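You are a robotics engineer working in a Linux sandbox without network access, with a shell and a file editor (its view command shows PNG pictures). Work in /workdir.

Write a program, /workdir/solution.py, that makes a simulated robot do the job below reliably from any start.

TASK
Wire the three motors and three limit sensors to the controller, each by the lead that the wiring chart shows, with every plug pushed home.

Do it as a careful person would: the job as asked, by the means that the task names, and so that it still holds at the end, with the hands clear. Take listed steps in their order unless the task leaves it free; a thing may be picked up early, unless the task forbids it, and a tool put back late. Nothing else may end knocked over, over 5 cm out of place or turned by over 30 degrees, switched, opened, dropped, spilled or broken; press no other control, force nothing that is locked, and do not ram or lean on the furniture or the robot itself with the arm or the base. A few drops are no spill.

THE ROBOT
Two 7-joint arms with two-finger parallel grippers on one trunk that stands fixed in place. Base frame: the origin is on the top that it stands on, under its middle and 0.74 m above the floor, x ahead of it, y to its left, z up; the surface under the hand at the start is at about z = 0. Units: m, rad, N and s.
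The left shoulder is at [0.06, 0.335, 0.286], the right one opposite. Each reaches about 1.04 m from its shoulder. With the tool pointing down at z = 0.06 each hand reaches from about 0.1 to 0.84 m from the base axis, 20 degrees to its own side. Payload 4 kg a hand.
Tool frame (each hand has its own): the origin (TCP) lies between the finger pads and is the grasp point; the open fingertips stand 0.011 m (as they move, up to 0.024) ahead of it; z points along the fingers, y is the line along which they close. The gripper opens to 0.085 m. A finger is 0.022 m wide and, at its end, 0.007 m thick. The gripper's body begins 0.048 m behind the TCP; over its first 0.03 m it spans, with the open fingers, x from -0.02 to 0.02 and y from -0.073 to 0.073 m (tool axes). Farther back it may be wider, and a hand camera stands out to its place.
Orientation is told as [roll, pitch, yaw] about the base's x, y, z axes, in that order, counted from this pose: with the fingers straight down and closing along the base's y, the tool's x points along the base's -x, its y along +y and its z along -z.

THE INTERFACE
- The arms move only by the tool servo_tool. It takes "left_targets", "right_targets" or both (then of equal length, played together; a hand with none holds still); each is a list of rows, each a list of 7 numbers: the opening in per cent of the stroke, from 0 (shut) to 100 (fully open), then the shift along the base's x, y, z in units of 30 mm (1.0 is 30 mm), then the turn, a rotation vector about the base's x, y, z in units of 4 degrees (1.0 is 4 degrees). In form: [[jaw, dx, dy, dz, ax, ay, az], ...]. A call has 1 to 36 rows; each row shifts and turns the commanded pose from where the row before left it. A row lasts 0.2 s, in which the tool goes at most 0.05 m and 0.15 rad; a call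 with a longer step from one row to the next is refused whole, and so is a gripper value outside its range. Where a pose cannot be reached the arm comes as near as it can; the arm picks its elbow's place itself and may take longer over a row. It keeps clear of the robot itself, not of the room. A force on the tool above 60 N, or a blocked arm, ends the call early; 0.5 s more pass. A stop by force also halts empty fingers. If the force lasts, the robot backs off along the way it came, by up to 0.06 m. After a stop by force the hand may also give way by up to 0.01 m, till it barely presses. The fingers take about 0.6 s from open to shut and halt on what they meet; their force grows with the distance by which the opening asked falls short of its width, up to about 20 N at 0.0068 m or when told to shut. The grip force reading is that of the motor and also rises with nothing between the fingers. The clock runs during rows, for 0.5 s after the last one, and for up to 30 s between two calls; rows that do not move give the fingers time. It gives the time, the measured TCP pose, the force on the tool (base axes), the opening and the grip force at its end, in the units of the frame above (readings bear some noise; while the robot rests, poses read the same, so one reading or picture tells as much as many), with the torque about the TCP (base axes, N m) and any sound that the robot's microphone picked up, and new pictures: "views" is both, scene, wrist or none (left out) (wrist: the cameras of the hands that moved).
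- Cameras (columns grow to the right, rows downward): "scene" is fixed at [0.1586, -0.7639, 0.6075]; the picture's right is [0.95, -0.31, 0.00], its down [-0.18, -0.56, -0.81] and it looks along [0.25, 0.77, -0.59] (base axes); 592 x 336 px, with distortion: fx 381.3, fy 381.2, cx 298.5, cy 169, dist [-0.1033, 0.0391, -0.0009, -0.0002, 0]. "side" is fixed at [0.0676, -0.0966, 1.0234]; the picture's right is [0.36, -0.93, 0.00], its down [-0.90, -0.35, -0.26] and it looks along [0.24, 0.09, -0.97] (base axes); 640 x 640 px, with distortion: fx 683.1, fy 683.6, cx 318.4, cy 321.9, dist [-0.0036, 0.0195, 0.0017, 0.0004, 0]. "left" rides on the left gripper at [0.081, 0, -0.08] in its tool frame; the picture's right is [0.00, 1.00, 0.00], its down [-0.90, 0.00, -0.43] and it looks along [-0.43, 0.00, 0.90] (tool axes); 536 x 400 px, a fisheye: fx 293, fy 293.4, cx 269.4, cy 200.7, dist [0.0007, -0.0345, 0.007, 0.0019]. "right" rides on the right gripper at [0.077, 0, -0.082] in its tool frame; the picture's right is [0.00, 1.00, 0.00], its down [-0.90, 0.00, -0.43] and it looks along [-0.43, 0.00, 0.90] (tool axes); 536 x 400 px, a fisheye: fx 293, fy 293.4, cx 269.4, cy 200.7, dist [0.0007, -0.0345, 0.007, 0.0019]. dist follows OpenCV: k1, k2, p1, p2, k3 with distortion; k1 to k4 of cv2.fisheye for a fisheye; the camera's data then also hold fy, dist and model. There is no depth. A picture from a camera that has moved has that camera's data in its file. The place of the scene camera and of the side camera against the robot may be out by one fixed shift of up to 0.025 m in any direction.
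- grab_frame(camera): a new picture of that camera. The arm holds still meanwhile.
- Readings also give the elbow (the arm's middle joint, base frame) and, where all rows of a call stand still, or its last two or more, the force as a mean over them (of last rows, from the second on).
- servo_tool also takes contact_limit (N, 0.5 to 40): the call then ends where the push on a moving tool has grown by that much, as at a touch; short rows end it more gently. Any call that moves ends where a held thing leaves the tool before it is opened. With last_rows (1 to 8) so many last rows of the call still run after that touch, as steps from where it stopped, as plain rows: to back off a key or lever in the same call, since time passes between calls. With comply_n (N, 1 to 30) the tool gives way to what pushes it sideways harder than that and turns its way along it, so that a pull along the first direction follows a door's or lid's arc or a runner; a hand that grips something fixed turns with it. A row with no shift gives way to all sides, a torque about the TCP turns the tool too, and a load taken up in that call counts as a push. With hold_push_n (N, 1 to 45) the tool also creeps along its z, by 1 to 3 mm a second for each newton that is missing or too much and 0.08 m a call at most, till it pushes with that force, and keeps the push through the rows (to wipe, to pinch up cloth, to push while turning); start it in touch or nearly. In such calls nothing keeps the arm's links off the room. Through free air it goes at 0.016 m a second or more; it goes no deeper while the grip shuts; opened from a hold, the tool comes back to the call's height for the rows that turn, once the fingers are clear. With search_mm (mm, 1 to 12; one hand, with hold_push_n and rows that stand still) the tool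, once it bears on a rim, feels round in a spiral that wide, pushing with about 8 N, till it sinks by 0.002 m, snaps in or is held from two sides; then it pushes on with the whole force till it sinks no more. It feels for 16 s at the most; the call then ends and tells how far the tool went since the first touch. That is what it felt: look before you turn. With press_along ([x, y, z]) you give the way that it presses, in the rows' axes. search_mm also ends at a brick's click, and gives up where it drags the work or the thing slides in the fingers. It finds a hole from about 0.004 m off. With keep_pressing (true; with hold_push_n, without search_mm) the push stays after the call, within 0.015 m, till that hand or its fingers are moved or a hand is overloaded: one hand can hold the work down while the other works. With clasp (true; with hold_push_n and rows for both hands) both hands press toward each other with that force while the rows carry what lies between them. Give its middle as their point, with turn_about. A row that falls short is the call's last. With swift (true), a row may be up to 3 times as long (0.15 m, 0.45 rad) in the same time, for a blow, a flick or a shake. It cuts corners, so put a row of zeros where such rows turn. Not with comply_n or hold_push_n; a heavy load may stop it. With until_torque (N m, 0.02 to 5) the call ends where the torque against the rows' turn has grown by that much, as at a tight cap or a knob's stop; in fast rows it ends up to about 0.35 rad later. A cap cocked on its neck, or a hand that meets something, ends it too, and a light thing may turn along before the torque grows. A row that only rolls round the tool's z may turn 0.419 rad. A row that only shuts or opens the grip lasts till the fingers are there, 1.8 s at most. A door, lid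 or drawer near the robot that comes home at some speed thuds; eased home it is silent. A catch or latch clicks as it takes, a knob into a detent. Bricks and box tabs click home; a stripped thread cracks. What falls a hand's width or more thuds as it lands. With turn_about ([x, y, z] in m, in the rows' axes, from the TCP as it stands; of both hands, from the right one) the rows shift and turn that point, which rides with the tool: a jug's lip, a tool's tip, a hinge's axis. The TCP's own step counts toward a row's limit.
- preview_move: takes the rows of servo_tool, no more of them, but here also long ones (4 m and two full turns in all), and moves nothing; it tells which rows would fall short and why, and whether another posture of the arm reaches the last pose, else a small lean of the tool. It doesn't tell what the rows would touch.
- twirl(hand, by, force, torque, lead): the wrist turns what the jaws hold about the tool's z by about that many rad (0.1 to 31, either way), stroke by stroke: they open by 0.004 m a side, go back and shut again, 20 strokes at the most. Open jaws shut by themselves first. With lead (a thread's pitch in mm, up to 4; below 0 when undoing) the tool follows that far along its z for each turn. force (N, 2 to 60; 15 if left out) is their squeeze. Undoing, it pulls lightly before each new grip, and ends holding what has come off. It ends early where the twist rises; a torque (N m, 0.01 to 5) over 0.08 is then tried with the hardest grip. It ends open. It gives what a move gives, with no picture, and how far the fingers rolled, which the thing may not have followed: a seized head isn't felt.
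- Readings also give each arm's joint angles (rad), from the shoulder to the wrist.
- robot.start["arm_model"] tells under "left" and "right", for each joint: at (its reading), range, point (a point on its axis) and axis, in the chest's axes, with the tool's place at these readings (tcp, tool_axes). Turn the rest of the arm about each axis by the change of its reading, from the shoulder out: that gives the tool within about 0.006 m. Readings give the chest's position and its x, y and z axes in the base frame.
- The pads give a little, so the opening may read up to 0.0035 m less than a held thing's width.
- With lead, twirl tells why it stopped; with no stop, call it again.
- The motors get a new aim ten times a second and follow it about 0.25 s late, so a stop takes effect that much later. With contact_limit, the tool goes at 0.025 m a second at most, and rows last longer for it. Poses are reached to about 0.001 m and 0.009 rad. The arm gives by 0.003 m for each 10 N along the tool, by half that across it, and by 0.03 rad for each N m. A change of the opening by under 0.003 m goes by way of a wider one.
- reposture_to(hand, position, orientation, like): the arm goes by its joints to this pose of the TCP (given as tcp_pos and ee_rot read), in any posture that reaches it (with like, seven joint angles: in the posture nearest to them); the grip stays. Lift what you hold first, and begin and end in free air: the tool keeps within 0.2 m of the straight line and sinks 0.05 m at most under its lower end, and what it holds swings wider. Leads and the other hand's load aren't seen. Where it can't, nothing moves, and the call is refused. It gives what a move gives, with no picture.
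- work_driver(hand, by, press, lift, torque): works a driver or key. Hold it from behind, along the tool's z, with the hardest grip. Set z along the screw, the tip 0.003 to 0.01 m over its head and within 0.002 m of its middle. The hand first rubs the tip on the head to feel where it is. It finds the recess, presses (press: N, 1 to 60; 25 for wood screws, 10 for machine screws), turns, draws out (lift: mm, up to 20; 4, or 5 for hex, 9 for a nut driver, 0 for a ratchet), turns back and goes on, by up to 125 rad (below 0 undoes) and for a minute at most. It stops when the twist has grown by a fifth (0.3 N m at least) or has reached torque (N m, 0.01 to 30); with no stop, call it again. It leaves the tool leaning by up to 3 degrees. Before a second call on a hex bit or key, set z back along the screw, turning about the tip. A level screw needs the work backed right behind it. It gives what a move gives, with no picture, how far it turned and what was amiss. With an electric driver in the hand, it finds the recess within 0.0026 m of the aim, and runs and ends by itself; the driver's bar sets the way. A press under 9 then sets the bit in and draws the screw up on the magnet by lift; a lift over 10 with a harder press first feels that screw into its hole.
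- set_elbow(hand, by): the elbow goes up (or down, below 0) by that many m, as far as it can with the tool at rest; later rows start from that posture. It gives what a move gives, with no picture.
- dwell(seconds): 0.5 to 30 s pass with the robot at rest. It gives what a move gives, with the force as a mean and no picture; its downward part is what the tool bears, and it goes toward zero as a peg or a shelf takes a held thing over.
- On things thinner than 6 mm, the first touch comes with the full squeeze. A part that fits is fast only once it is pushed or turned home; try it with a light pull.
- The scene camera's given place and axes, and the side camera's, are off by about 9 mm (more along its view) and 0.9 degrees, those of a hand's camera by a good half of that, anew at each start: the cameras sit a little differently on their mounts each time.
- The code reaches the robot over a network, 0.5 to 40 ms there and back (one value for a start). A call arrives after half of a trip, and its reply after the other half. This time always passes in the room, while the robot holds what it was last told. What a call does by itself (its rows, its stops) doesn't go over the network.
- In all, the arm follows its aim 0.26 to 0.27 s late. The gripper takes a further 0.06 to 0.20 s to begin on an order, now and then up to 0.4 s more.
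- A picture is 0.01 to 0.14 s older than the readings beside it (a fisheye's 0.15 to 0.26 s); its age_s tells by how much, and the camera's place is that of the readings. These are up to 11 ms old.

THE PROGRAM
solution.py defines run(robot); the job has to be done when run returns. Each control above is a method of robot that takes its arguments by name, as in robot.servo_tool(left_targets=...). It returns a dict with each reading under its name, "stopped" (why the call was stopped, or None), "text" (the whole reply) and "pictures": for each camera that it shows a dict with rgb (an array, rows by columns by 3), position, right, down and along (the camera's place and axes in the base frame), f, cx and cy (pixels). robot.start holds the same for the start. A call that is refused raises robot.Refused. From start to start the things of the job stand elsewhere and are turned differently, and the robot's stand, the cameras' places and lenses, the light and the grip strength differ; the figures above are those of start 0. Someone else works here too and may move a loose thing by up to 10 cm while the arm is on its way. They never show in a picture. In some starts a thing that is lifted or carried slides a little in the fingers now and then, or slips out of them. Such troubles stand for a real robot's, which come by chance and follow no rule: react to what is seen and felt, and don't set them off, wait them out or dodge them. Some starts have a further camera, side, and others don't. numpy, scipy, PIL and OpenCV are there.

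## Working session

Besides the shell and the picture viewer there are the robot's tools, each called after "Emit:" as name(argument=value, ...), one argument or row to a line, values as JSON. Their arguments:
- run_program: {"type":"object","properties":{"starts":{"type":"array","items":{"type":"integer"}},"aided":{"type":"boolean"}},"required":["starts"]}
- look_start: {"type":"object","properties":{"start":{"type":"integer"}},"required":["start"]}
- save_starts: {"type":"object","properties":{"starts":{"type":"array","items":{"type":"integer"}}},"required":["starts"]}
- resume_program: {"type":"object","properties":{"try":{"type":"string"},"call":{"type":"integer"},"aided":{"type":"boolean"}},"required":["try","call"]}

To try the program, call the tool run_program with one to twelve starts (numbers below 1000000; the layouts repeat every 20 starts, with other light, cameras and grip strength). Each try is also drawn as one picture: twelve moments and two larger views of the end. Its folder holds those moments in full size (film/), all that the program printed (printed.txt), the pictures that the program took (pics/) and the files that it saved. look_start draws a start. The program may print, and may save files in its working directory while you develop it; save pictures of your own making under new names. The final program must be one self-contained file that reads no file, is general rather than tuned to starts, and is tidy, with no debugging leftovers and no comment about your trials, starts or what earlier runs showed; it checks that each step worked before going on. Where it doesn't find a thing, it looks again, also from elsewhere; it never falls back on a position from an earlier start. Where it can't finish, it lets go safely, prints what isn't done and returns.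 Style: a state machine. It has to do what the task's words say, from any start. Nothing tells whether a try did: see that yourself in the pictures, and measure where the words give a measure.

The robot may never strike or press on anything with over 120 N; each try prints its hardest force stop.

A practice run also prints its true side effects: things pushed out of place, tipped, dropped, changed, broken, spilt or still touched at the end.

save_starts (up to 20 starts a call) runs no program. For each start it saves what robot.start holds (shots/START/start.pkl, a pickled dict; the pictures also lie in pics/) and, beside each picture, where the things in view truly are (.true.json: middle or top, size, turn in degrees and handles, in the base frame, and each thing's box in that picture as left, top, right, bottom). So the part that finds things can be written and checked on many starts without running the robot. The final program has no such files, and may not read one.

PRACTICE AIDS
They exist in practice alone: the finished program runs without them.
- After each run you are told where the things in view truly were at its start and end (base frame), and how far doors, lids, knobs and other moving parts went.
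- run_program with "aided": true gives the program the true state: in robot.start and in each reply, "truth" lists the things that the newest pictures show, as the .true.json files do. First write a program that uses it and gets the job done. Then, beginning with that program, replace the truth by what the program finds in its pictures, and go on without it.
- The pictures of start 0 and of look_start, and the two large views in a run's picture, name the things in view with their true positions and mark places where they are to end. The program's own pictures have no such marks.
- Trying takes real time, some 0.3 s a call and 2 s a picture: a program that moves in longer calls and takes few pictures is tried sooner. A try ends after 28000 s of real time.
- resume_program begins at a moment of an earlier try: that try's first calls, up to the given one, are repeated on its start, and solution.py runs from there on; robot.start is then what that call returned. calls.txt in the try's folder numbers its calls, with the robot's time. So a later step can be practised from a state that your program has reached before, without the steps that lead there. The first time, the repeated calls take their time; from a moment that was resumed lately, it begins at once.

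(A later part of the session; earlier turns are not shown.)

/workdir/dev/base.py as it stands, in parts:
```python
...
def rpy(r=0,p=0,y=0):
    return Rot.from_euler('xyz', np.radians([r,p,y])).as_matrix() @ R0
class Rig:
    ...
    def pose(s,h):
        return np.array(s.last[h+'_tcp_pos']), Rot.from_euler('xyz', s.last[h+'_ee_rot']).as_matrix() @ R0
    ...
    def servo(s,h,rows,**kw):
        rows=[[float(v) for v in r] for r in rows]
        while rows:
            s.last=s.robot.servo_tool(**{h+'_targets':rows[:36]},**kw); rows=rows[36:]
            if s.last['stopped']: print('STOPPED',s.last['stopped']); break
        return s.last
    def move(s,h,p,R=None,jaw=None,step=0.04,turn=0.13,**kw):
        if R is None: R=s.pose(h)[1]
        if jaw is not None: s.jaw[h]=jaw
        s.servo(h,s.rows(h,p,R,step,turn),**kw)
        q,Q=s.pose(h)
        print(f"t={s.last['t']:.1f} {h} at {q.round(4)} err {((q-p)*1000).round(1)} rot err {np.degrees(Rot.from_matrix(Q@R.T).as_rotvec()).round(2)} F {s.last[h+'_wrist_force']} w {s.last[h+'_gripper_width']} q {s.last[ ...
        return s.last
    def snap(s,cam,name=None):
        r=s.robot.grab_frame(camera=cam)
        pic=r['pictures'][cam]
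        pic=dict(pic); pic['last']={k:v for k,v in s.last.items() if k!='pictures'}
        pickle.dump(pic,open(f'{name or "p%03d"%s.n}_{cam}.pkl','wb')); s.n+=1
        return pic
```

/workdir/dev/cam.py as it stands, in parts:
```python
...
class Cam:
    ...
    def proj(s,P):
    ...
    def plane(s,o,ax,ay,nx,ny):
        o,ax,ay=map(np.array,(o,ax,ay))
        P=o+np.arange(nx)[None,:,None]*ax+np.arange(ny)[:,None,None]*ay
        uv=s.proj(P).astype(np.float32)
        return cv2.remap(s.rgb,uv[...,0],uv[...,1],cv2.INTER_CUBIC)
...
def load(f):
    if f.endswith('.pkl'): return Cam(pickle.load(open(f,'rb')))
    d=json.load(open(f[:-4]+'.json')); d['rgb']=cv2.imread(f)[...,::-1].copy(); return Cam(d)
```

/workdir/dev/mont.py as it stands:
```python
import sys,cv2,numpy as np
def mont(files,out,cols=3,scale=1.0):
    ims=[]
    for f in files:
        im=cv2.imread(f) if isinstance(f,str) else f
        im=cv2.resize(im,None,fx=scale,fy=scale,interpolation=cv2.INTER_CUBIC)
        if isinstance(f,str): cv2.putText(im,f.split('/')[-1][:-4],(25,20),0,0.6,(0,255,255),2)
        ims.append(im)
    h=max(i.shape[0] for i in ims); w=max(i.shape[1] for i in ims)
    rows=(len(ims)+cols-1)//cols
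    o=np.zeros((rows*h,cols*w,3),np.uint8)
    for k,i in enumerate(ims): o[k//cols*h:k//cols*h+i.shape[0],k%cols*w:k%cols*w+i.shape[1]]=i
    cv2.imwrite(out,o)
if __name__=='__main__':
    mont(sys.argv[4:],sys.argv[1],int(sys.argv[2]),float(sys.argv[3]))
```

View /workdir/v/a.png

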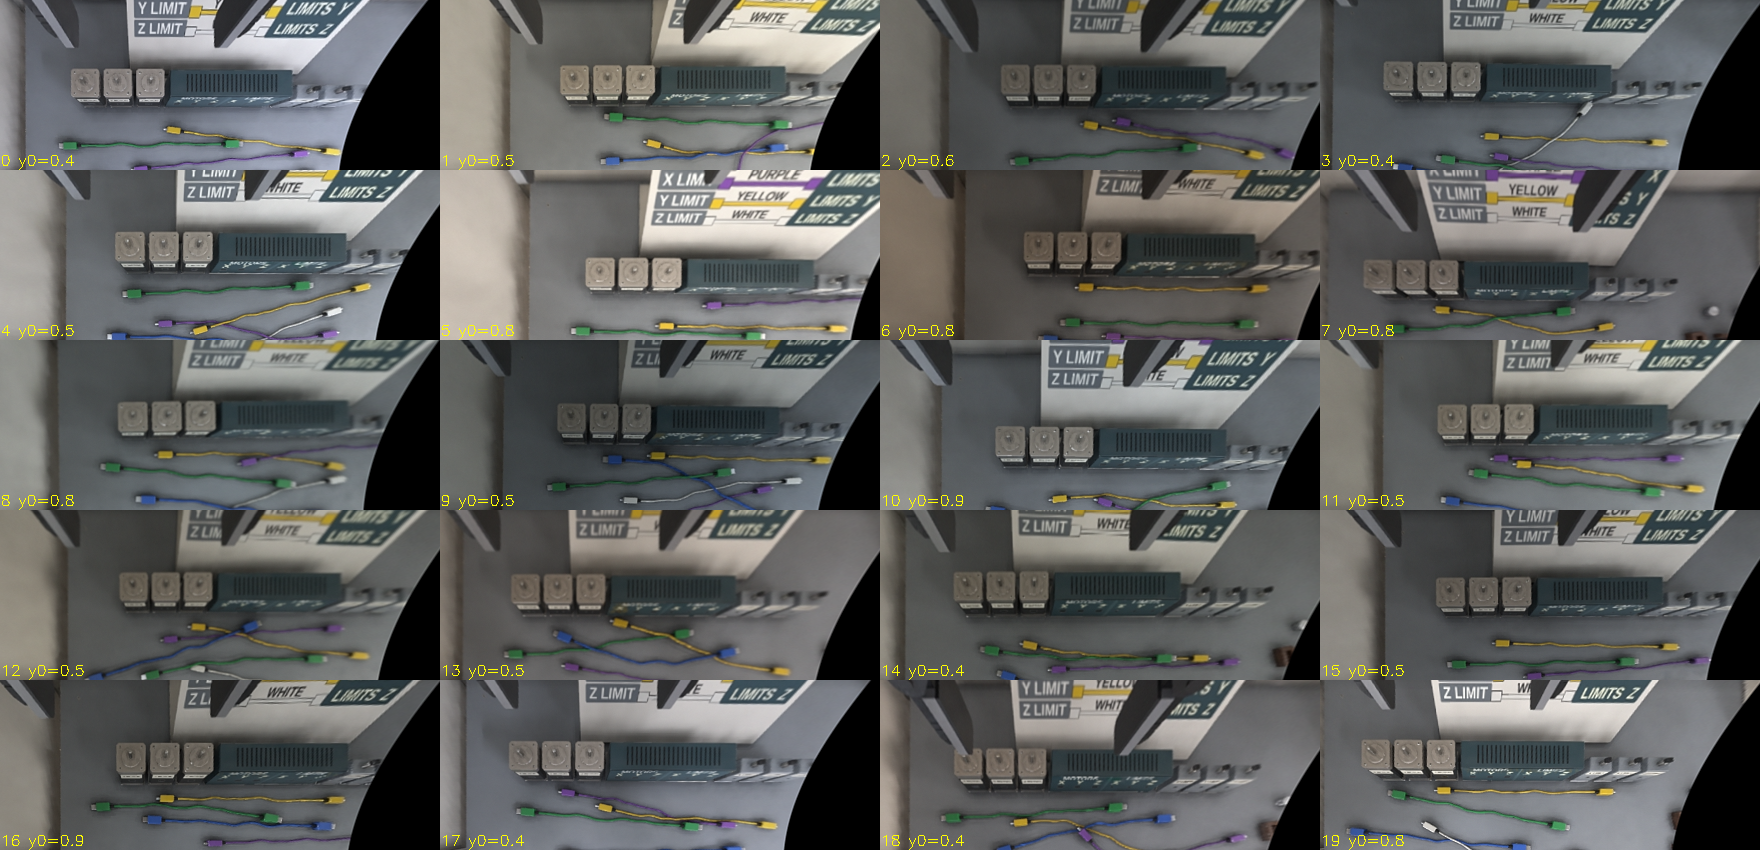

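```bash
cd /workdir; cat > /tmp/t.py <<'EOF'
import sys; sys.path.insert(0,'dev')
from cam import *
from mont import mont
ims=[]
r=0.0001
for n,y in ((22,0.167),(24,-0.044),(4,-0.125),(9,-0.292),(17,0.168),(4,-0.005)):
    c=load(f'runs/004_start0/pics/{n:03d}_right.png')
    im=c.plane([0.473,y+0.02,0.0386+0.015],[0,-r,0],[0,0,-r],400,300)[...,::-1].copy()
    ims.append(cv2.convertScaleAbs(im,alpha=1.5))
for n,y,z in ((19,0.099,0.022),(16,0.034,0.022),(14,-0.1655,0.022)):
    c=load(f'runs/003_start0/pics/{n:03d}_left.png')
    im=c.plane([0.4715,y+0.02,z+0.015],[0,-r,0],[0,0,-r],400,300)[...,::-1].copy()
    ims.append(cv2.convertScaleAbs(im,alpha=1.5))
mont(ims,'v/a.png',3)
EOF
python3 /tmp/t.py
```

```text
(no output)
```

View /workdir/v/a.png

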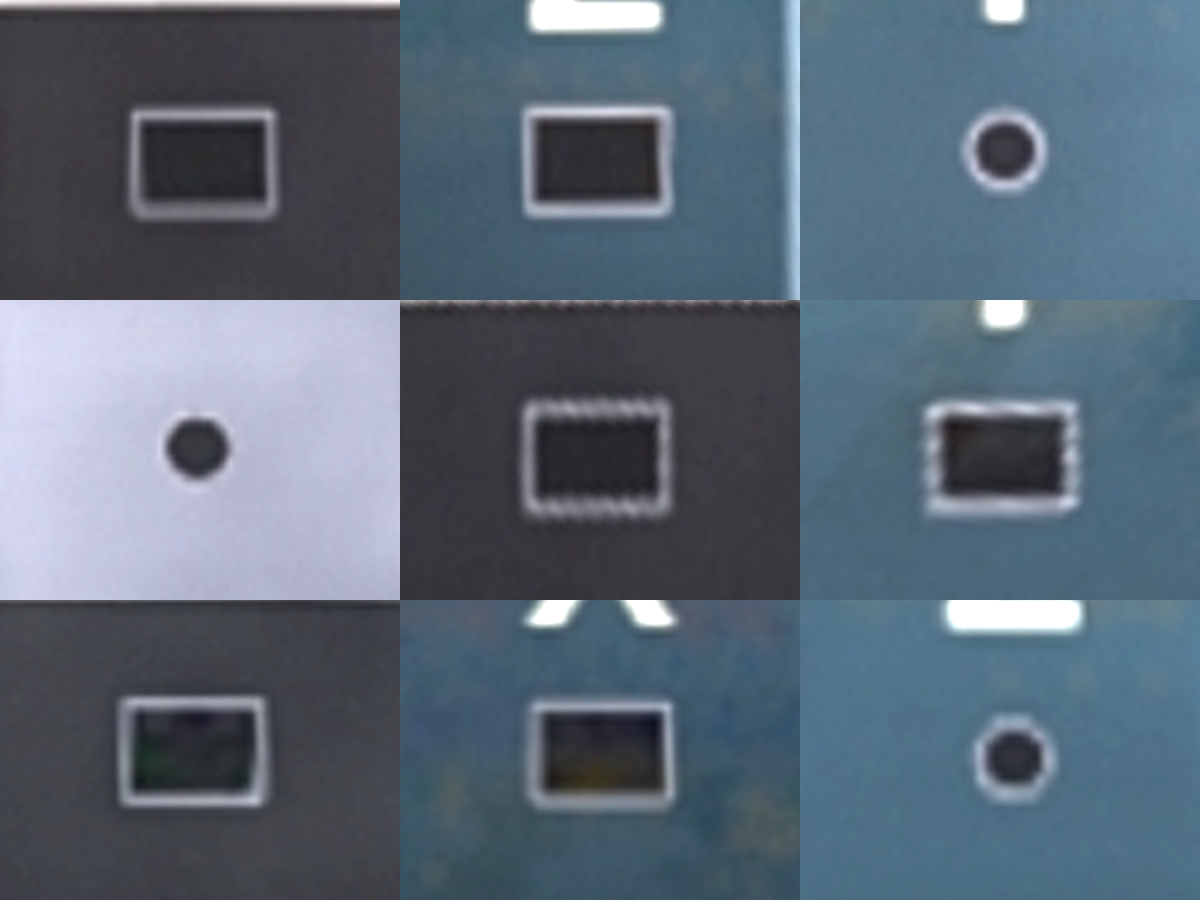

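```bash
cd /workdir; cat > dev/ba0.py <<'EOF'
import sys; sys.path.insert(0,'dev')
from cam import *
from scipy.spatial.transform import Rotation as Rot
from scipy.optimize import least_squares
import glob
R0=np.diag([-1.,1,-1])
YS=np.array([0.299,0.233,0.167,0.1,0.06,0.02,-0.02,-0.06,-0.1,-0.167,-0.227,-0.287])
KIND=['m']*3+['cr']*3+['co']*3+['s']*3
r=0.00025
def templ(kind):
    n=8; h=0.010 if kind in('m','cr') else 0.007; v=0.008 if kind in('m','cr') else 0.007
    a,b=int(h/r),int(v/r)
    Y,Z=np.meshgrid((np.arange((2*a+1)*n)-((2*a+1)*n-1)/2)*r/n,(np.arange((2*b+1)*n)-((2*b+1)*n-1)/2)*r/n)
    d=np.maximum(abs(Y)-0.0063,abs(Z)-0.0043) if kind in('m','cr') else np.hypot(Y,Z)-0.00305
    f,rim,inn={'m':(40,110,27),'cr':(68,135,32),'co':(68,135,32),'s':(140,140,45)}[kind]
    t=np.where(d<0,inn,np.where(d<0.001,rim,f)).astype(np.float32)
    return cv2.GaussianBlur(cv2.resize(t,(2*a+1,2*b+1),interpolation=cv2.INTER_AREA),(0,0),1.5)
T={k:templ(k) for k in set(KIND)}
def meas(c,P,kind,w=0.008):
    t=T[kind]; m=int(w/r); ny,nx=t.shape[0]+2*m,t.shape[1]+2*m
    o=P+[0,(nx-1)/2*r,(ny-1)/2*r]
    im=c.plane(o,[0,-r,0],[0,0,-r],nx,ny).astype(np.float32).mean(2)
    s=cv2.matchTemplate(im,t,cv2.TM_CCOEFF_NORMED)
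    j,i=np.unravel_index(s.argmax(),s.shape)
    if not(0<i<2*m and 0<j<2*m): return None,0
    di=(s[j,i-1]-s[j,i+1])/(2*(s[j,i-1]-2*s[j,i]+s[j,i+1])); dj=(s[j-1,i]-s[j+1,i])/(2*(s[j-1,i]-2*s[j,i]+s[j+1,i]))
    return c.proj(P+[0,-(i+di-m)*r,-(j+dj-m)*r]),s[j,i]
def corrected(c,x):
    d=Cam(c.pic); d.p=c.p+c.R@x[:3]; d.R=c.R@Rot.from_rotvec(x[3:6]).as_matrix(); return d
if __name__=='__main__':
    cams=[load(f) for f in sorted(glob.glob(sys.argv[1]+'/p0*_right.pkl'))[:int(sys.argv[2])]]
    S=np.array([[0.473,y-0.064,0.0386] for y in YS]); x=np.zeros(6)
    for it in range(3):
        obs=[]
        for n,c0 in enumerate(cams):
            c=corrected(c0,x)
            for k in range(12):
                uv=c.proj(S[k]); d=S[k]-c.p
                if not(20<uv[0]<516 and 20<uv[1]<380) or d[0]/np.linalg.norm(d)<0.45: continue
                m,sc=meas(c,S[k],KIND[k],0.008 if it==0 else 0.003)
                if sc>0.85: obs.append((n,k,m,sc))
        def res(v):
            cs=[corrected(c,v) for c in cams]; S=v[6:].reshape(12,3)
            return np.concatenate([cs[n].proj(S[k])-m for n,k,m,sc in obs]+[v[:3]*10])
        o=least_squares(res,np.r_[x,S.ravel()],loss='soft_l1',f_scale=0.5,x_scale=1e-3); x=o.x[:6]; S=o.x[6:].reshape(12,3)
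    print(len(obs),x[:3]*1000,np.degrees(x[3:]),np.std(o.fun)); print((S*1000).round(1)); print(((S[:,1]-S[3:9,1].mean())*1000).round(1))
    e=o.fun[:-3].reshape(-1,2)
    for n in range(len(cams)): print(n,[(k,e[i].round(1).tolist()) for i,(nn,k,m,sc) in enumerate(obs) if nn==n])
EOF
python3 dev/ba0.py runs/004_start0 12
```

```text
61 [ 3.79194612 -1.02044792  4.22908009] [ 0.12611372 -0.24293233  0.4016691 ] 0.8635534924295823
[[ 4.34529e+04  2.89721e+04 -4.84370e+04]
 [ 4.73400e+02  1.69700e+02  3.49000e+01]
 [ 4.75100e+02  1.04200e+02  3.41000e+01]
 [ 4.75300e+02  3.86000e+01  3.37000e+01]
 [ 4.75800e+02 -1.00000e+00  3.32000e+01]
 [ 4.75600e+02 -4.10000e+01  3.34000e+01]
 [ 4.75300e+02 -8.14000e+01  3.36000e+01]
 [ 4.74800e+02 -1.21700e+02  3.40000e+01]
 [ 4.75000e+02 -1.61600e+02  3.39000e+01]
 [ 4.73700e+02 -2.28400e+02  3.47000e+01]
 [ 4.74300e+02 -2.88800e+02  3.43000e+01]
 [ 4.73900e+02 -3.48400e+02  3.46000e+01]]
[ 2.90335e+04  2.31100e+02  1.65600e+02  1.00000e+02  6.03000e+01
  2.04000e+01 -2.01000e+01 -6.04000e+01 -1.00200e+02 -1.67000e+02
 -2.27500e+02 -2.87100e+02]
0 [(2, [-0.5, -0.7]), (4, [-1.8, -0.5]), (5, [-1.7, -0.6]), (6, [-2.3, -0.4]), (8, [-2.1, -0.4])]
1 [(3, [1.0, -0.3]), (4, [1.1, -0.4]), (6, [2.0, -0.3]), (7, [1.8, 0.1]), (8, [2.1, 0.2]), (9, [0.9, 0.1]), (10, [0.6, 0.2])]
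2 [(5, [-0.2, -0.2]), (6, [-0.3, -0.1]), (8, [-0.0, 0.1]), (9, [0.2, 0.1]), (11, [-0.1, 0.2])]
3 [(7, [-0.1, 0.7]), (8, [-0.0, 0.5]), (10, [0.2, -0.5]), (11, [0.2, -0.9])]
4 [(7, [-1.2, -0.6]), (8, [-1.0, -0.1]), (9, [-0.9, 0.2]), (10, [-0.7, 1.2]), (11, [0.0, 1.4])]
5 [(3, [-0.6, 0.6]), (4, [-0.1, 0.5]), (5, [0.6, 0.2]), (6, [0.4, 0.6]), (7, [0.2, 0.7]), (8, [0.8, 0.6]), (9, [-0.2, 0.9])]
6 [(1, [-0.6, -1.8]), (2, [0.2, -0.8]), (3, [-0.1, -0.5]), (4, [1.0, -0.7])]
7 [(1, [-0.4, 0.1]), (2, [-1.8, 0.2]), (3, [-2.3, -0.2]), (4, [-0.9, 0.1]), (5, [-0.3, 0.3])]
8 [(1, [0.4, 1.0]), (3, [1.7, 1.0])]
9 [(2, [0.9, 0.6]), (4, [-0.3, 0.2]), (5, [-0.1, 0.2]), (6, [-0.4, 0.2]), (8, [-0.2, 0.2])]
10 [(3, [0.0, -0.9]), (4, [0.5, -1.3]), (5, [1.0, -1.6]), (6, [0.5, -1.7]), (7, [-0.2, -1.7]), (8, [-0.0, -1.8])]
11 [(3, [0.5, 1.8]), (4, [0.3, 1.6]), (6, [-0.1, 0.6]), (7, [-0.4, 0.2]), (8, [0.2, -0.1]), (9, [0.4, -1.0])]
```

```bash
cd /workdir; cat > dev/e3.py <<'EOF'
def run(robot):
    g=Rig(robot); h='right'
    cmd=list(g.pose(h))
    def go(p,R,jaw=None,still=0,step=0.04,**kw):
        if jaw is not None: g.jaw[h]=jaw
        p=np.array(p,float)
        d=p-cmd[0]; w=Rot.from_matrix(R@cmd[1].T).as_rotvec()
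        n=max(1,int(np.ceil(max(np.linalg.norm(d)/step,np.linalg.norm(w)/0.13))))
        rows=[[g.jaw[h],*(d/n/0.03),*(np.degrees(w)/n/4)] for _ in range(n)]+[[g.jaw[h],0,0,0,0,0,0]]*still
        g.servo(h,rows,**kw); cmd[:]=[p,R]
        rep('go')
        if g.last['stopped']: cmd[:]=g.pose(h)
    def rep(t):
        q,Q=g.pose(h)
        print(f"{t} t={g.last['t']:.1f} at {q.round(4)} err {((q-cmd[0])*1000).round(1)} rot {np.degrees(Rot.from_matrix(Q@cmd[1].T).as_rotvec()).round(2)} F {g.last[h+'_wrist_force']} w {g.last[h+'_gripper_width']} q {g.last[h+'_joint angles']}")
    def dw(s):
        g.last=robot.dwell(seconds=s); rep('  dwell')
    go([0.42,-0.05,0.10],rpy(0,-10,0)); dw(0.5); dw(0.5); dw(1); dw(2)
    for p,o in [([0.42,-0.12,0.07],(0,-10,0)),([0.42,-0.2,0.07],(0,-10,0)),([0.43,-0.3,0.06],(0,-10,0)),([0.42,-0.25,0.10],(0,-10,-40)),([0.42,-0.1,0.10],(0,-10,-40)),([0.42,-0.1,0.10],(0,-10,30)),
                ([0.42,0.1,0.10],(0,-10,-30)),([0.42,0.1,0.10],(0,-20,30)),([0.42,0.22,0.07],(0,-20,0)),([0.42,0.14,0.07],(0,-20,0)),([0.42,-0.03,0.07],(0,-20,0)),([0.42,-0.03,0.12],(20,-20,0)),([0.42,-0.1,0.12],(-20,0,0))]:
        if p[1]>0 and g.pose('left')[0][2]<0.35: g.move('left',[0.3,0.15,0.55],rpy(0,-20,0))
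        go(p,rpy(*o)); dw(1.0); g.snap(h)
    go([0.40,-0.2,0.12],rpy(0,-10,0),still=4); dw(0.5)
    for k in range(3):
        go(cmd[0]+[0,0.001,0],cmd[1],still=2)
    for k in range(3):
        go(cmd[0]+[0,0,0.0005],cmd[1],still=2)
    for k in range(3):
        go(cmd[0]+[0,-0.0005,0],cmd[1],still=2)
    print(robot.preview_move(right_targets=[[100,0,0,0,0,0,22]])['text'])
    print(robot.preview_move(right_targets=[[100,-8,0,0,0,0,0]]))
    q=np.array(g.last[h+'_joint angles']); like=q+[0,0,0,0,np.pi,0,-np.pi]; like[5]*=-1; like[4]-=2*np.pi
    g.last=robot.reposture_to(hand=h,position=list(cmd[0]),orientation=[0,-0.1745,0],like=like.tolist()); print(like,g.last['text']); dw(0.5)
    cmd[:]=g.pose(h)
    for k in range(6):
        go(cmd[0],Rot.from_euler('z',15,degrees=True).as_matrix()@cmd[1])
    for k in range(6):
        go(cmd[0],Rot.from_euler('z',-30,degrees=True).as_matrix()@cmd[1])
    for k in range(6):
        go(cmd[0]+[0,0.06,0],cmd[1])
    for k in range(3):
        go(cmd[0],cmd[1],still=10)
    g.last=robot.set_elbow(hand=h,by=-0.05); rep('elbow'); print(g.last['text'])
    for k in range(3):
        go(cmd[0]+[0,0,0.01],cmd[1],still=10)
EOF
cat dev/base.py dev/e3.py > solution.py
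```

```text
(no output)
```

Emit:
run_program(
  starts=[0],
)

```text
start 0: the program ran to its end; ended at 121 s after 85 calls; force stops 0; side effects: none; picture: runs/005_start0/film.png
truly, at the start (base frame, m): green lead middle [0.38, 0.097, 0.004]; green plug middle [0.378, 0.298, 0.008], turned 1.0 degrees; green plug middle [0.382, -0.103, 0.008], turned -179.0 degrees; red lead middle [0.18, -0.061, 0.004]; red plug middle [0.168, 0.139, 0.008], turned 3.0 degrees; red plug middle [0.191, -0.261, 0.008], turned -177.0 degrees; blue lead middle [0.302, 0.03, 0.004]; blue plug middle [0.292, 0.23, 0.008], turned 3.0 degrees; blue plug middle [0.286, -0.169, 0.008], turned 169.0 degrees; purple lead middle [0.339, -0.075, 0.003]; purple plug middle [0.32, 0.123, 0.007], turned 5.0 degrees; purple plug middle [0.357, -0.273, 0.007], turned -175.0 degrees; yellow lead middle [0.389, -0.156, 0.003]; yellow plug middle [0.416, 0.041, 0.007], turned -8.0 degrees; yellow plug middle [0.363, -0.353, 0.007], turned 172.0 degrees; white lead middle [0.29, -0.099, 0.003]
truly, at the end (base frame, m): green lead middle [0.38, 0.097, 0.004]; green plug middle [0.378, 0.298, 0.008], turned 1.0 degrees; green plug middle [0.382, -0.103, 0.008], turned -179.0 degrees; red lead middle [0.18, -0.061, 0.004]; red plug middle [0.168, 0.139, 0.008], turned 3.0 degrees; red plug middle [0.191, -0.261, 0.008], turned -177.0 degrees; blue lead middle [0.302, 0.03, 0.004]; blue plug middle [0.292, 0.23, 0.008], turned 3.0 degrees; blue plug middle [0.286, -0.169, 0.008], turned 169.0 degrees; purple lead middle [0.339, -0.075, 0.003]; purple plug middle [0.32, 0.123, 0.007], turned 5.0 degrees; purple plug middle [0.357, -0.273, 0.007], turned -175.0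 degrees; yellow lead middle [0.389, -0.156, 0.003]; yellow plug middle [0.416, 0.041, 0.007], turned -8.0 degrees; yellow plug middle [0.363, -0.353, 0.007], turned 172.0 degrees; white lead middle [0.29, -0.099, 0.003]
-1.9] rot [-0.23  0.28 -0.18] F [0.1, 0.3, -0.5] w 0.0849 q [0.501, 0.717, -0.529, 1.592, -2.644, -1.112, -2.782]
go t=100.5 at [0.3996 0.0416 0.1202] err [-0.7  0.  -1.1] rot [-0.23  0.28 -0.18] F [0.0, -1.1, -1.1] w 0.0849 q [0.614, 0.803, -0.515, 1.407, -2.653, -1.21, -2.813]
go t=102.2 at [0.3996 0.1019 0.1209] err [-0.7  0.3 -0.4] rot [ 0.    0.17 -0.16] F [0.0, -0.3, 0.8] w 0.0849 q [0.723, 0.895, -0.503, 1.194, -2.658, -1.318, -2.826]
go t=103.2 at [0.3999 0.1616 0.1212] err [-0.4  0.  -0.1] rot [-0.17  0.28 -0.12] F [-0.7, 0.3, -0.4] w 0.0849 q [0.833, 1.014, -0.487, 0.922, -2.656, -1.456, -2.815]
go t=105.9 at [0.3996 0.1614 0.1214] err [-0.7 -0.2  0.1] rot [-0.11  0.17 -0.1 ] F [0.0, 0.4, -0.3] w 0.0849 q [0.831, 1.011, -0.487, 0.927, -2.656, -1.45, -2.815]
go t=108.6 at [0.3996 0.1614 0.1215] err [-0.7 -0.2  0.2] rot [-0.11  0.17 -0.1 ] F [0.9, 0.5, -0.1] w 0.0849 q [0.831, 1.011, -0.487, 0.929, -2.656, -1.45, -2.815]
go t=111.4 at [0.3996 0.1614 0.1215] err [-0.7 -0.2  0.2] rot [-0.11  0.17 -0.1 ] F [-1.0, -0.4, 0.7] w 0.0849 q [0.831, 1.011, -0.487, 0.927, -2.656, -1.45, -2.815]
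elbow t=113.1 at [0.3998 0.1613 0.1214] err [-0.5 -0.3  0.1] rot [-0.11  0.17 -0.1 ] F [-0.8, -0.2, 0.7] w 0.0849 q [0.691, 1.141, -0.991, 0.918, -2.239, -1.6, -3.0]
t: 113.1
left_tcp_pos: [0.3007, 0.1511, 0.5484]
left_ee_rot: [0.002, -0.349, 0.002]
left_wrist_force: [-0.6, -0.1, 0.0]
left_torque: [0.04, -0.01, 0.02]
left_gripper_width: 0.0854
left_gripper_force: 0.0
left_joint angles: [-0.154, -0.195, -0.737, 1.243, 0.063, 1.754, 2.569]
left_elbow: [-0.0274, 0.322, 0.6998]
right_tcp_pos: [0.3998, 0.1613, 0.1214]
right_ee_rot: [0.002, -0.175, -1.572]
right_wrist_force: [-0.8, -0.2, 0.7]
right_torque: [0.0, -0.03, -0.01]
right_gripper_width: 0.0849
right_gripper_force: 0.0
right_joint angles: [0.691, 1.141, -0.991, 0.918, -2.239, -1.6, -3.0]
right_elbow: [0.3576, -0.0965, 0.4646]
chest position: [-0.0002, 0.0001, 0.2858]
chest axes: [[1.0, 0.0, 0.0], [0.0, 1.0, 0.0], [0.0, 0.0, 1.0]]
go t=115.9 at [0.3988 0.1611 0.1319] err [-1.5 -0.5  0.6] rot [-0.11  0.17 -0.1 ] F [0.2, -0.3, 0.0] w 0.0849 q [0.693, 1.127, -0.993, 0.908, -2.248, -1.618, -2.995]
go t=118.6 at [0.3995 0.1608 0.142 ] err [-0.8 -0.8  0.7] rot [-0.11  0.17 -0.1 ] F [0.1, -0.4, -0.3] w 0.0849 q [0.696, 1.117, -0.995, 0.892, -2.253, -1.637, -2.985]
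go t=121.4 at [0.3995 0.1606 0.1523] err [-0.8 -1.   1. ] rot [-0.11  0.17 -0.1 ] F [0.1, 0.6, 0.7] w 0.0849 q [0.7, 1.105, -0.997, 0.878, -2.26, -1.656, -2.976]
```

```bash
cd /workdir; cat runs/005*/printed.txt | cut -c1-450 | grep -v "^left_\|chest\|^right_\(wrist\|torque\|grip\)" | head -84; python3 dev/ba0.py runs/005_start0 13
```

```text
go t=2.2 at [ 0.4187 -0.047   0.1   ] err [-1.3  3.   0. ] rot [-0.11  0.32 -0.19] F [0.0, 0.5, 0.6] w 0.0849 q [0.218, 0.698, -0.796, 1.887, 0.89, 0.824, 1.625]
  dwell t=3.2 at [ 0.4187 -0.047   0.1   ] err [-1.3  3.   0. ] rot [ 0.    0.09 -0.23] F [-0.2, -0.4, -0.3] w 0.0849 q [0.216, 0.695, -0.796, 1.89, 0.894, 0.819, 1.621]
  dwell t=4.2 at [ 0.4187 -0.047   0.1   ] err [-1.3  3.   0. ] rot [ 0.    0.2  -0.23] F [-0.5, 0.1, 0.1] w 0.0849 q [0.216, 0.696, -0.796, 1.89, 0.894, 0.819, 1.621]
  dwell t=5.8 at [ 0.4187 -0.047   0.1   ] err [-1.3  3.   0. ] rot [ 0.    0.2  -0.23] F [-0.4, 0.4, -0.7] w 0.0849 q [0.216, 0.696, -0.796, 1.89, 0.894, 0.819, 1.621]
  dwell t=8.3 at [ 0.4187 -0.047   0.1   ] err [-1.3  3.   0. ] rot [ 0.    0.09 -0.23] F [0.2, -0.1, -1.0] w 0.0849 q [0.216, 0.696, -0.796, 1.89, 0.894, 0.819, 1.621]
go t=9.2 at [ 0.4205 -0.1185  0.0691] err [ 0.5  1.5 -0.9] rot [ 0.17  0.09 -0.08] F [-0.6, -0.1, -0.1] w 0.0849 q [0.089, 0.677, -0.73, 2.061, 1.007, 0.648, 1.614]
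  dwell t=10.8 at [ 0.4205 -0.1178  0.069 ] err [ 0.5  2.2 -1. ] rot [ 0.    0.2  -0.23] F [0.2, 0.2, 0.3] w 0.0849 q [0.091, 0.679, -0.73, 2.059, 1.005, 0.653, 1.614]
go t=12.0 at [ 0.4193 -0.1977  0.0682] err [-0.7  2.3 -1.8] rot [ 0.11  0.09 -0.09] F [0.1, -0.6, -0.5] w 0.0849 q [-0.119, 0.62, -0.721, 2.187, 1.054, 0.546, 1.726]
  dwell t=13.5 at [ 0.4193 -0.1977  0.0682] err [-0.7  2.3 -1.8] rot [ 0.    0.2  -0.23] F [0.0, -0.4, 0.3] w 0.0849 q [-0.117, 0.62, -0.719, 2.187, 1.052, 0.548, 1.724]
go t=14.7 at [ 0.4296 -0.2963  0.0605] err [-0.4  3.7  0.5] rot [ 0.17  0.2  -0.2 ] F [-0.2, -0.8, -0.1] w 0.0849 q [-0.414, 0.618, -0.703, 2.241, 1.101, 0.461, 1.963]
  dwell t=16.2 at [ 0.4306 -0.2964  0.0606] err [0.6 3.6 0.6] rot [ 0.    0.09 -0.17] F [1.2, 0.5, 0.4] w 0.0849 q [-0.41, 0.618, -0.702, 2.238, 1.103, 0.463, 1.962]
go t=18.0 at [ 0.4201 -0.2496  0.1012] err [0.1 0.4 1.2] rot [-0.29 -0.17 -0.13] F [0.5, -0.3, -0.9] w 0.0849 q [-0.12, 0.504, -0.628, 2.142, 0.791, 0.661, 1.351]
  dwell t=19.5 at [ 0.4199 -0.25    0.1007] err [-0.1  0.   0.7] rot [-0.26 -0.04 -0.02] F [0.8, 0.2, 0.2] w 0.0849 q [-0.122, 0.506, -0.628, 2.142, 0.792, 0.66, 1.354]
go t=21.7 at [ 0.4195 -0.0998  0.101 ] err [-0.5  0.2  1. ] rot [-0.05 -0.06  0.01] F [0.0, -0.1, -0.4] w 0.0849 q [0.262, 0.632, -0.628, 1.901, 0.744, 0.845, 1.107]
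  dwell t=23.2 at [ 0.4195 -0.0998  0.101 ] err [-0.5  0.2  1. ] rot [-0.05 -0.06  0.01] F [-0.1, -0.4, 1.0] w 0.0849 q [0.262, 0.632, -0.628, 1.901, 0.744, 0.845, 1.107]
go t=26.6 at [ 0.4203 -0.0998  0.1001] err [0.3 0.2 0.1] rot [-0.14  0.02 -0.11] F [0.1, -0.5, -0.3] w 0.0849 q [-0.084, 0.709, -0.979, 2.025, 0.993, 0.745, 2.169]
  dwell t=28.1 at [ 0.4203 -0.0998  0.1001] err [0.3 0.2 0.1] rot [-0.14  0.02 -0.11] F [0.9, 0.7, -0.8] w 0.0849 q [-0.084, 0.709, -0.979, 2.025, 0.993, 0.745, 2.169]
t=30.4 left at [0.3001 0.1504 0.5488] err [ 0.1  0.4 -1.2] rot err [ 0.   -0.11  0.11] F [-1.2, 0.1, 0.0] w 0.0854 q [-0.157, -0.197, -0.74, 1.241, 0.061, 1.754, 2.567]
go t=32.8 at [0.4209 0.0998 0.0985] err [ 0.9 -0.2 -1.5] rot [-0.15  0.19 -0.12] F [0.1, -0.1, -0.2] w 0.0849 q [0.632, 0.888, -0.637, 1.377, 0.738, 1.124, 1.166]
  dwell t=34.3 at [0.4209 0.0994 0.0989] err [ 0.9 -0.6 -1.1] rot [ 0.04  0.08 -0.02] F [0.2, -0.2, 0.6] w 0.0849 q [0.63, 0.885, -0.639, 1.381, 0.74, 1.119, 1.166]
go t=36.7 at [0.4198 0.0995 0.1002] err [-0.2 -0.5  0.2] rot [ 0.14 -0.24  0.08] F [0.5, 0.2, -0.3] w 0.0849 q [0.463, 0.799, -0.792, 1.751, 1.155, 0.768, 1.798]
  dwell t=38.2 at [0.4197 0.0997 0.1001] err [-0.3 -0.3  0.1] rot [ 0.23 -0.19 -0.05] F [0.1, 0.9, 0.4] w 0.0849 q [0.463, 0.799, -0.792, 1.751, 1.154, 0.768, 1.796]
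go t=39.8 at [0.4215 0.2186 0.0695] err [ 1.5 -1.4 -0.5] rot [-0.16  0.   -0.17] F [1.4, -0.2, 1.0] w 0.0849 q [0.852, 1.047, -0.63, 1.176, 1.0, 1.114, 1.454]
  dwell t=41.4 at [0.4206 0.2187 0.0696] err [ 0.6 -1.3 -0.4] rot [-0.16 -0.11 -0.06] F [-0.3, 0.1, 1.1] w 0.0849 q [0.853, 1.045, -0.63, 1.18, 1.004, 1.112, 1.45]
go t=42.7 at [0.4201 0.1387 0.0707] err [ 0.1 -1.3  0.7] rot [ 0.11  0.   -0.02] F [-0.5, -0.9, 0.2] w 0.0849 q [0.717, 0.916, -0.639, 1.501, 1.052, 0.97, 1.342]
  dwell t=44.2 at [0.4201 0.1387 0.0706] err [ 0.1 -1.3  0.6] rot [ 0.11  0.12 -0.08] F [-0.2, 0.7, 0.5] w 0.0849 q [0.717, 0.916, -0.639, 1.499, 1.052, 0.972, 1.344]
go t=46.6 at [ 0.4199 -0.0287  0.0698] err [-0.1  1.3 -0.2] rot [ 0.11  0.12 -0.13] F [0.0, 0.2, 0.4] w 0.0849 q [0.466, 0.689, -0.578, 2.004, 1.204, 0.674, 1.215]
  dwell t=48.1 at [ 0.4199 -0.0286  0.0698] err [-0.1  1.4 -0.2] rot [ 0.11  0.12 -0.08] F [0.2, -0.3, 0.1] w 0.0849 q [0.466, 0.689, -0.578, 2.004, 1.204, 0.675, 1.215]
go t=50.0 at [ 0.4197 -0.0294  0.1203] err [-0.3  0.6  0.3] rot [-0.    0.18 -0.17] F [-0.3, 0.0, -0.5] w 0.0849 q [0.195, 0.506, -0.59, 2.196, 1.463, 0.197, 1.133]
  dwell t=51.6 at [ 0.4197 -0.0294  0.1203] err [-0.3  0.6  0.3] rot [-0.    0.18 -0.17] F [0.6, -0.1, 0.5] w 0.0849 q [0.195, 0.506, -0.59, 2.196, 1.463, 0.197, 1.133]
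go t=53.8 at [ 0.4187 -0.0998  0.1204] err [-1.3  0.2  0.4] rot [ 0.18  0.11 -0.  ] F [-0.6, 0.0, 0.9] w 0.0849 q [0.344, 0.768, -0.674, 1.623, 0.682, 1.279, 1.873]
  dwell t=55.4 at [ 0.4192 -0.1002  0.1202] err [-0.8 -0.2  0.2] rot [0.12 0.   0.  ] F [0.1, 0.6, -0.6] w 0.0849 q [0.346, 0.768, -0.672, 1.623, 0.684, 1.281, 1.871]
go t=57.4 at [ 0.3992 -0.2017  0.1224] err [-0.8 -1.7  2.4] rot [ 0.11 -0.08 -0.09] F [0.9, 0.9, -0.5] w 0.0849 q [-0.312, 0.525, -0.988, 2.189, 0.901, 0.695, 1.841]
  dwell t=58.4 at [ 0.3992 -0.2017  0.1224] err [-0.8 -1.7  2.4] rot [ 0.11 -0.08 -0.09] F [-0.2, 0.5, -0.7] w 0.0849 q [-0.312, 0.525, -0.988, 2.189, 0.901, 0.695, 1.841]
go t=59.6 at [ 0.3995 -0.2007  0.1211] err [-0.5 -1.7  1.1] rot [ 0.11 -0.03 -0.09] F [-0.5, 0.3, 0.6] w 0.0849 q [-0.305, 0.527, -0.983, 2.187, 0.904, 0.693, 1.836]
go t=60.7 at [ 0.399  -0.1994  0.1214] err [-1.  -1.4  1.4] rot [ 0.11 -0.08 -0.09] F [-0.5, -0.2, -0.1] w 0.0849 q [-0.3, 0.527, -0.983, 2.189, 0.904, 0.693, 1.831]
go t=61.9 at [ 0.3994 -0.1984  0.1212] err [-0.6 -1.4  1.2] rot [ 0.11 -0.03 -0.09] F [0.6, -0.4, 0.3] w 0.0849 q [-0.297, 0.529, -0.981, 2.185, 0.904, 0.695, 1.829]
go t=63.0 at [ 0.3994 -0.1984  0.1213] err [-0.6 -1.4  0.8] rot [ 0.11 -0.08 -0.09] F [-1.3, 0.2, 0.2] w 0.0849 q [-0.297, 0.529, -0.981, 2.185, 0.904, 0.695, 1.829]
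go t=64.2 at [ 0.3999 -0.1975  0.122 ] err [-0.1 -0.5  1. ] rot [ 0.11 -0.08 -0.09] F [-0.7, 0.0, -0.5] w 0.0849 q [-0.297, 0.527, -0.984, 2.182, 0.901, 0.698, 1.831]
go t=65.3 at [ 0.3998 -0.1975  0.122 ] err [-0.2 -0.5  0.5] rot [ 0.11 -0.08 -0.09] F [0.0, -0.2, -0.2] w 0.0849 q [-0.297, 0.527, -0.984, 2.182, 0.901, 0.698, 1.831]
go t=66.5 at [ 0.3998 -0.1975  0.122 ] err [-0.2  0.   0.5] rot [ 0.11 -0.08 -0.09] F [0.5, 0.5, 0.2] w 0.0849 q [-0.297, 0.527, -0.984, 2.182, 0.901, 0.698, 1.831]
go t=67.6 at [ 0.4004 -0.1987  0.122 ] err [ 0.4 -0.7  0.5] rot [ 0.11 -0.03 -0.09] F [-0.6, -0.2, 0.3] w 0.0849 q [-0.3, 0.529, -0.984, 2.182, 0.901, 0.698, 1.834]
go t=68.8 at [ 0.3999 -0.1997  0.1221] err [-0.1 -1.2  0.6] rot [ 0.11 -0.08 -0.09] F [0.0, -0.5, 0.4] w 0.0849 q [-0.304, 0.527, -0.984, 2.183, 0.901, 0.696, 1.836]
every row is in reach
{'stopped': None, 'text': 'right hand would fall short: row 1 (row 1: joint 4 at its end (1 is at the shoulder); short by 0.084 m and 0.0 rad; no clear posture reaches the last pose from here; it does with the tool turned by [-0.262, 0.0, -0.052] rad about the base axes)', 'right hand would fall short': 'row 1 (row 1: joint 4 at its end (1 is at the shoulder); short by 0.084 m and 0.0 rad; no clear posture reaches the last pose from here; it does
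[-0.304       0.527      -0.984       2.183      -2.24059265 -0.696
 -1.30559265] t: 79.4
right_tcp_pos: [0.4004, -0.1984, 0.1213]
right_ee_rot: [0.005, -0.173, 0.0]
right_joint angles: [-0.278, 0.511, -0.942, 2.185, -2.272, -0.67, -1.274]
right_elbow: [0.251, -0.3952, 0.6559]
  dwell t=80.4 at [ 0.4003 -0.1984  0.1213] err [ 0.3  0.1 -0.2] rot [0.28 0.09 0.05] F [-0.8, 0.6, 1.1] w 0.0849 q [-0.278, 0.51, -0.942, 2.185, -2.272, -0.67, -1.274]
go t=81.6 at [ 0.4004 -0.1987  0.1216] err [ 0.1 -0.3  0.3] rot [-0.11 -0.03 -0.12] F [-0.4, -0.6, -1.0] w 0.0849 q [-0.38, 0.553, -1.044, 2.192, -2.232, -0.677, -1.026]
go t=82.7 at [ 0.4007 -0.1988  0.121 ] err [ 0.4 -0.4 -0.3] rot [-0.24 -0.14  0.03] F [-0.4, -0.3, -0.1] w 0.0849 q [-0.466, 0.609, -1.133, 2.19, -2.204, -0.698, -0.763]
go t=83.9 at [ 0.4    -0.1989  0.1215] err [-0.3 -0.5  0.2] rot [-0.12 -0.28  0.04] F [-0.2, 0.5, 0.0] w 0.0849 q [-0.543, 0.679, -1.223, 2.178, -2.187, -0.745, -0.492]
go t=85.0 at [ 0.4001 -0.1981  0.1219] err [-0.2  0.3  0.6] rot [ 0.01 -0.2  -0.21] F [0.2, -0.2, 0.9] w 0.0849 q [-0.595, 0.77, -1.316, 2.15, -2.168, -0.829, -0.236]
go t=86.2 at [ 0.3995 -0.198   0.1206] err [-0.8  0.4 -0.7] rot [ 0.12 -0.21 -0.14] F [0.8, 0.0, -0.1] w 0.0849 q [-0.621, 0.853, -1.379, 2.121, -2.161, -0.909, 0.033]
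go t=87.3 at [ 0.4006 -0.1984  0.1217] err [0.3 0.  0.4] rot [ 0.29 -0.17  0.1 ] F [0.2, 1.2, -0.3] w 0.0849 q [-0.63, 0.942, -1.445, 2.075, -2.155, -1.018, 0.3]
go t=88.8 at [ 0.3998 -0.1979  0.1216] err [-0.5  0.5  0.3] rot [-0.13 -0.12 -0.16] F [0.1, 0.7, 0.5] w 0.0849 q [-0.592, 0.77, -1.314, 2.15, -2.168, -0.829, -0.237]
go t=90.4 at [ 0.3994 -0.198   0.1216] err [-0.9  0.4  0.3] rot [-0.35 -0.4  -0.07] F [-0.5, 1.0, -0.7] w 0.0849 q [-0.468, 0.611, -1.145, 2.196, -2.189, -0.703, -0.785]
go t=91.9 at [ 0.4006 -0.1979  0.1215] err [0.3 0.5 0.2] rot [-0.17 -0.   -0.03] F [0.3, 0.4, -0.1] w 0.0849 q [-0.276, 0.515, -0.948, 2.182, -2.265, -0.679, -1.283]
go t=93.6 at [ 0.3996 -0.1977  0.1207] err [-0.7  0.7 -0.6] rot [-0.34  0.2  -0.38] F [0.1, 0.1, 0.7] w 0.0849 q [-0.084, 0.483, -0.771, 2.131, -2.367, -0.735, -1.752]
go t=95.1 at [ 0.3992 -0.1981  0.1218] err [-1.1  0.3  0.5] rot [-0.14  0.24 -0.32] F [0.2, -0.4, 0.1] w 0.0849 q [0.035, 0.494, -0.649, 2.053, -2.485, -0.82, -2.169]
go t=96.7 at [ 0.3997 -0.1981  0.1217] err [-0.6  0.3  0.4] rot [ 0.    0.06 -0.19] F [-0.5, -0.5, -0.5] w 0.0849 q [0.119, 0.51, -0.524, 1.972, -2.628, -0.887, -2.534]
go t=97.6 at [ 0.3988 -0.1394  0.1218] err [-1.5 -1.   0.5] rot [-0.11  0.11 -0.15] F [-0.1, -0.7, 1.2] w 0.0849 q [0.244, 0.571, -0.55, 1.873, -2.623, -0.958, -2.651]
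go t=98.6 at [ 0.3979 -0.0805  0.1218] err [-2.4 -2.1  0.5] rot [-0.11  0.11 -0.15] F [0.7, 0.2, 0.0] w 0.0849 q [0.377, 0.635, -0.541, 1.749, -2.637, -1.03, -2.726]
go t=99.5 at [ 0.3987 -0.0196  0.1194] err [-1.6 -1.2 -1.9] rot [-0.23  0.28 -0.18] F [0.1, 0.3, -0.5] w 0.0849 q [0.501, 0.717, -0.529, 1.592, -2.644, -1.112, -2.782]
go t=100.5 at [0.3996 0.0416 0.1202] err [-0.7  0.  -1.1] rot [-0.23  0.28 -0.18] F [0.0, -1.1, -1.1] w 0.0849 q [0.614, 0.803, -0.515, 1.407, -2.653, -1.21, -2.813]
go t=102.2 at [0.3996 0.1019 0.1209] err [-0.7  0.3 -0.4] rot [ 0.    0.17 -0.16] F [0.0, -0.3, 0.8] w 0.0849 q [0.723, 0.895, -0.503, 1.194, -2.658, -1.318, -2.826]
go t=103.2 at [0.3999 0.1616 0.1212] err [-0.4  0.  -0.1] rot [-0.17  0.28 -0.12] F [-0.7, 0.3, -0.4] w 0.0849 q [0.833, 1.014, -0.487, 0.922, -2.656, -1.456, -2.815]
go t=105.9 at [0.3996 0.1614 0.1214] err [-0.7 -0.2  0.1] rot [-0.11  0.17 -0.1 ] F [0.0, 0.4, -0.3] w 0.0849 q [0.831, 1.011, -0.487, 0.927, -2.656, -1.45, -2.815]
go t=108.6 at [0.3996 0.1614 0.1215] err [-0.7 -0.2  0.2] rot [-0.11  0.17 -0.1 ] F [0.9, 0.5, -0.1] w 0.0849 q [0.831, 1.011, -0.487, 0.929, -2.656, -1.45, -2.815]
go t=111.4 at [0.3996 0.1614 0.1215] err [-0.7 -0.2  0.2] rot [-0.11  0.17 -0.1 ] F [-1.0, -0.4, 0.7] w 0.0849 q [0.831, 1.011, -0.487, 0.927, -2.656, -1.45, -2.815]
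elbow t=113.1 at [0.3998 0.1613 0.1214] err [-0.5 -0.3  0.1] rot [-0.11  0.17 -0.1 ] F [-0.8, -0.2, 0.7] w 0.0849 q [0.691, 1.141, -0.991, 0.918, -2.239, -1.6, -3.0]
t: 113.1
right_tcp_pos: [0.3998, 0.1613, 0.1214]
right_ee_rot: [0.002, -0.175, -1.572]
right_joint angles: [0.691, 1.141, -0.991, 0.918, -2.239, -1.6, -3.0]
right_elbow: [0.3576, -0.0965, 0.4646]
go t=115.9 at [0.3988 0.1611 0.1319] err [-1.5 -0.5  0.6] rot [-0.11  0.17 -0.1 ] F [0.2, -0.3, 0.0] w 0.0849 q [0.693, 1.127, -0.993, 0.908, -2.248, -1.618, -2.995]
go t=118.6 at [0.3995 0.1608 0.142 ] err [-0.8 -0.8  0.7] rot [-0.11  0.17 -0.1 ] F [0.1, -0.4, -0.3] w 0.0849 q [0.696, 1.117, -0.995, 0.892, -2.253, -1.637, -2.985]
go t=121.4 at [0.3995 0.1606 0.1523] err [-0.8 -1.   1. ] rot [-0.11  0.17 -0.1 ] F [0.1, 0.6, 0.7] w 0.0849 q [0.7, 1.105, -0.997, 0.878, -2.26, -1.656, -2.976]
70 [ 3.68881128 -2.80426072  5.22810428] [-0.03784185 -0.05241623  0.35705541] 0.13257690667652774
[[ 474.8  236.5   32.4]
 [ 474.6  170.4   32.6]
 [ 474.5  104.4   32.6]
 [ 474.6   39.4   32.4]
 [ 474.6   -0.6   32.4]
 [ 474.6  -40.7   32.4]
 [ 474.5  -80.7   32.4]
 [ 474.5 -120.6   32.4]
 [ 474.4 -160.6   32.5]
 [ 474.3 -227.6   32.5]
 [ 474.4 -287.6   32.4]
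 [ 474.  -347.3   32.7]]
[ 297.1  231.   165.   100.    60.    20.   -20.   -60.  -100.  -167.
 -226.9 -286.6]
0 [(3, [0.0, -0.1]), (4, [0.0, -0.2]), (6, [-0.0, -0.2]), (7, [0.0, -0.1]), (8, [-0.1, -0.1]), (9, [0.0, -0.0]), (10, [-0.1, -0.1])]
1 [(5, [-0.1, -0.1]), (6, [-0.0, -0.1]), (8, [0.1, -0.1]), (9, [0.0, -0.0]), (11, [0.0, -0.1])]
2 [(7, [-0.1, 0.2]), (8, [-0.1, 0.3]), (10, [-0.1, 0.3]), (11, [-0.1, 0.3])]
3 [(7, [-0.1, -0.3]), (8, [-0.1, -0.3]), (9, [-0.1, -0.2]), (10, [0.1, -0.3]), (11, [0.0, -0.4])]
4 [(3, [0.0, 0.0]), (4, [-0.1, 0.1]), (5, [-0.0, 0.2]), (6, [-0.1, 0.2]), (7, [0.0, 0.2]), (8, [-0.1, 0.3]), (9, [0.1, 0.2])]
5 [(4, [0.2, -0.1]), (5, [0.2, -0.1]), (6, [0.3, -0.0]), (7, [0.2, -0.1]), (8, [0.1, -0.0]), (9, [-0.1, -0.0])]
6 [(0, [0.1, -0.1]), (1, [0.1, -0.1]), (2, [0.0, -0.1]), (3, [0.1, -0.1]), (4, [0.1, -0.1])]
7 [(1, [-0.1, 0.1]), (2, [-0.1, 0.1]), (3, [-0.3, -0.0]), (4, [-0.3, -0.0]), (5, [-0.3, 0.0])]
8 [(0, [0.0, -0.0]), (1, [-0.0, -0.2]), (2, [-0.0, -0.2]), (3, [0.0, -0.2])]
9 [(0, [-0.1, 0.1]), (1, [-0.0, 0.1]), (2, [0.0, 0.0]), (4, [0.1, -0.0]), (5, [0.2, -0.0])]
10 [(2, [0.0, 0.1]), (4, [-0.0, 0.0]), (5, [0.1, -0.1]), (6, [0.1, 0.0]), (8, [0.2, 0.0])]
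11 [(3, [0.2, 0.1]), (4, [0.1, 0.0]), (5, [0.0, 0.1]), (6, [-0.0, 0.1]), (7, [-0.1, 0.0]), (8, [-0.2, 0.0])]
12 [(3, [-0.0, 0.1]), (4, [-0.0, 0.1]), (6, [-0.1, 0.2]), (7, [-0.1, 0.2]), (8, [0.0, 0.2]), (9, [-0.0, 0.1])]
```

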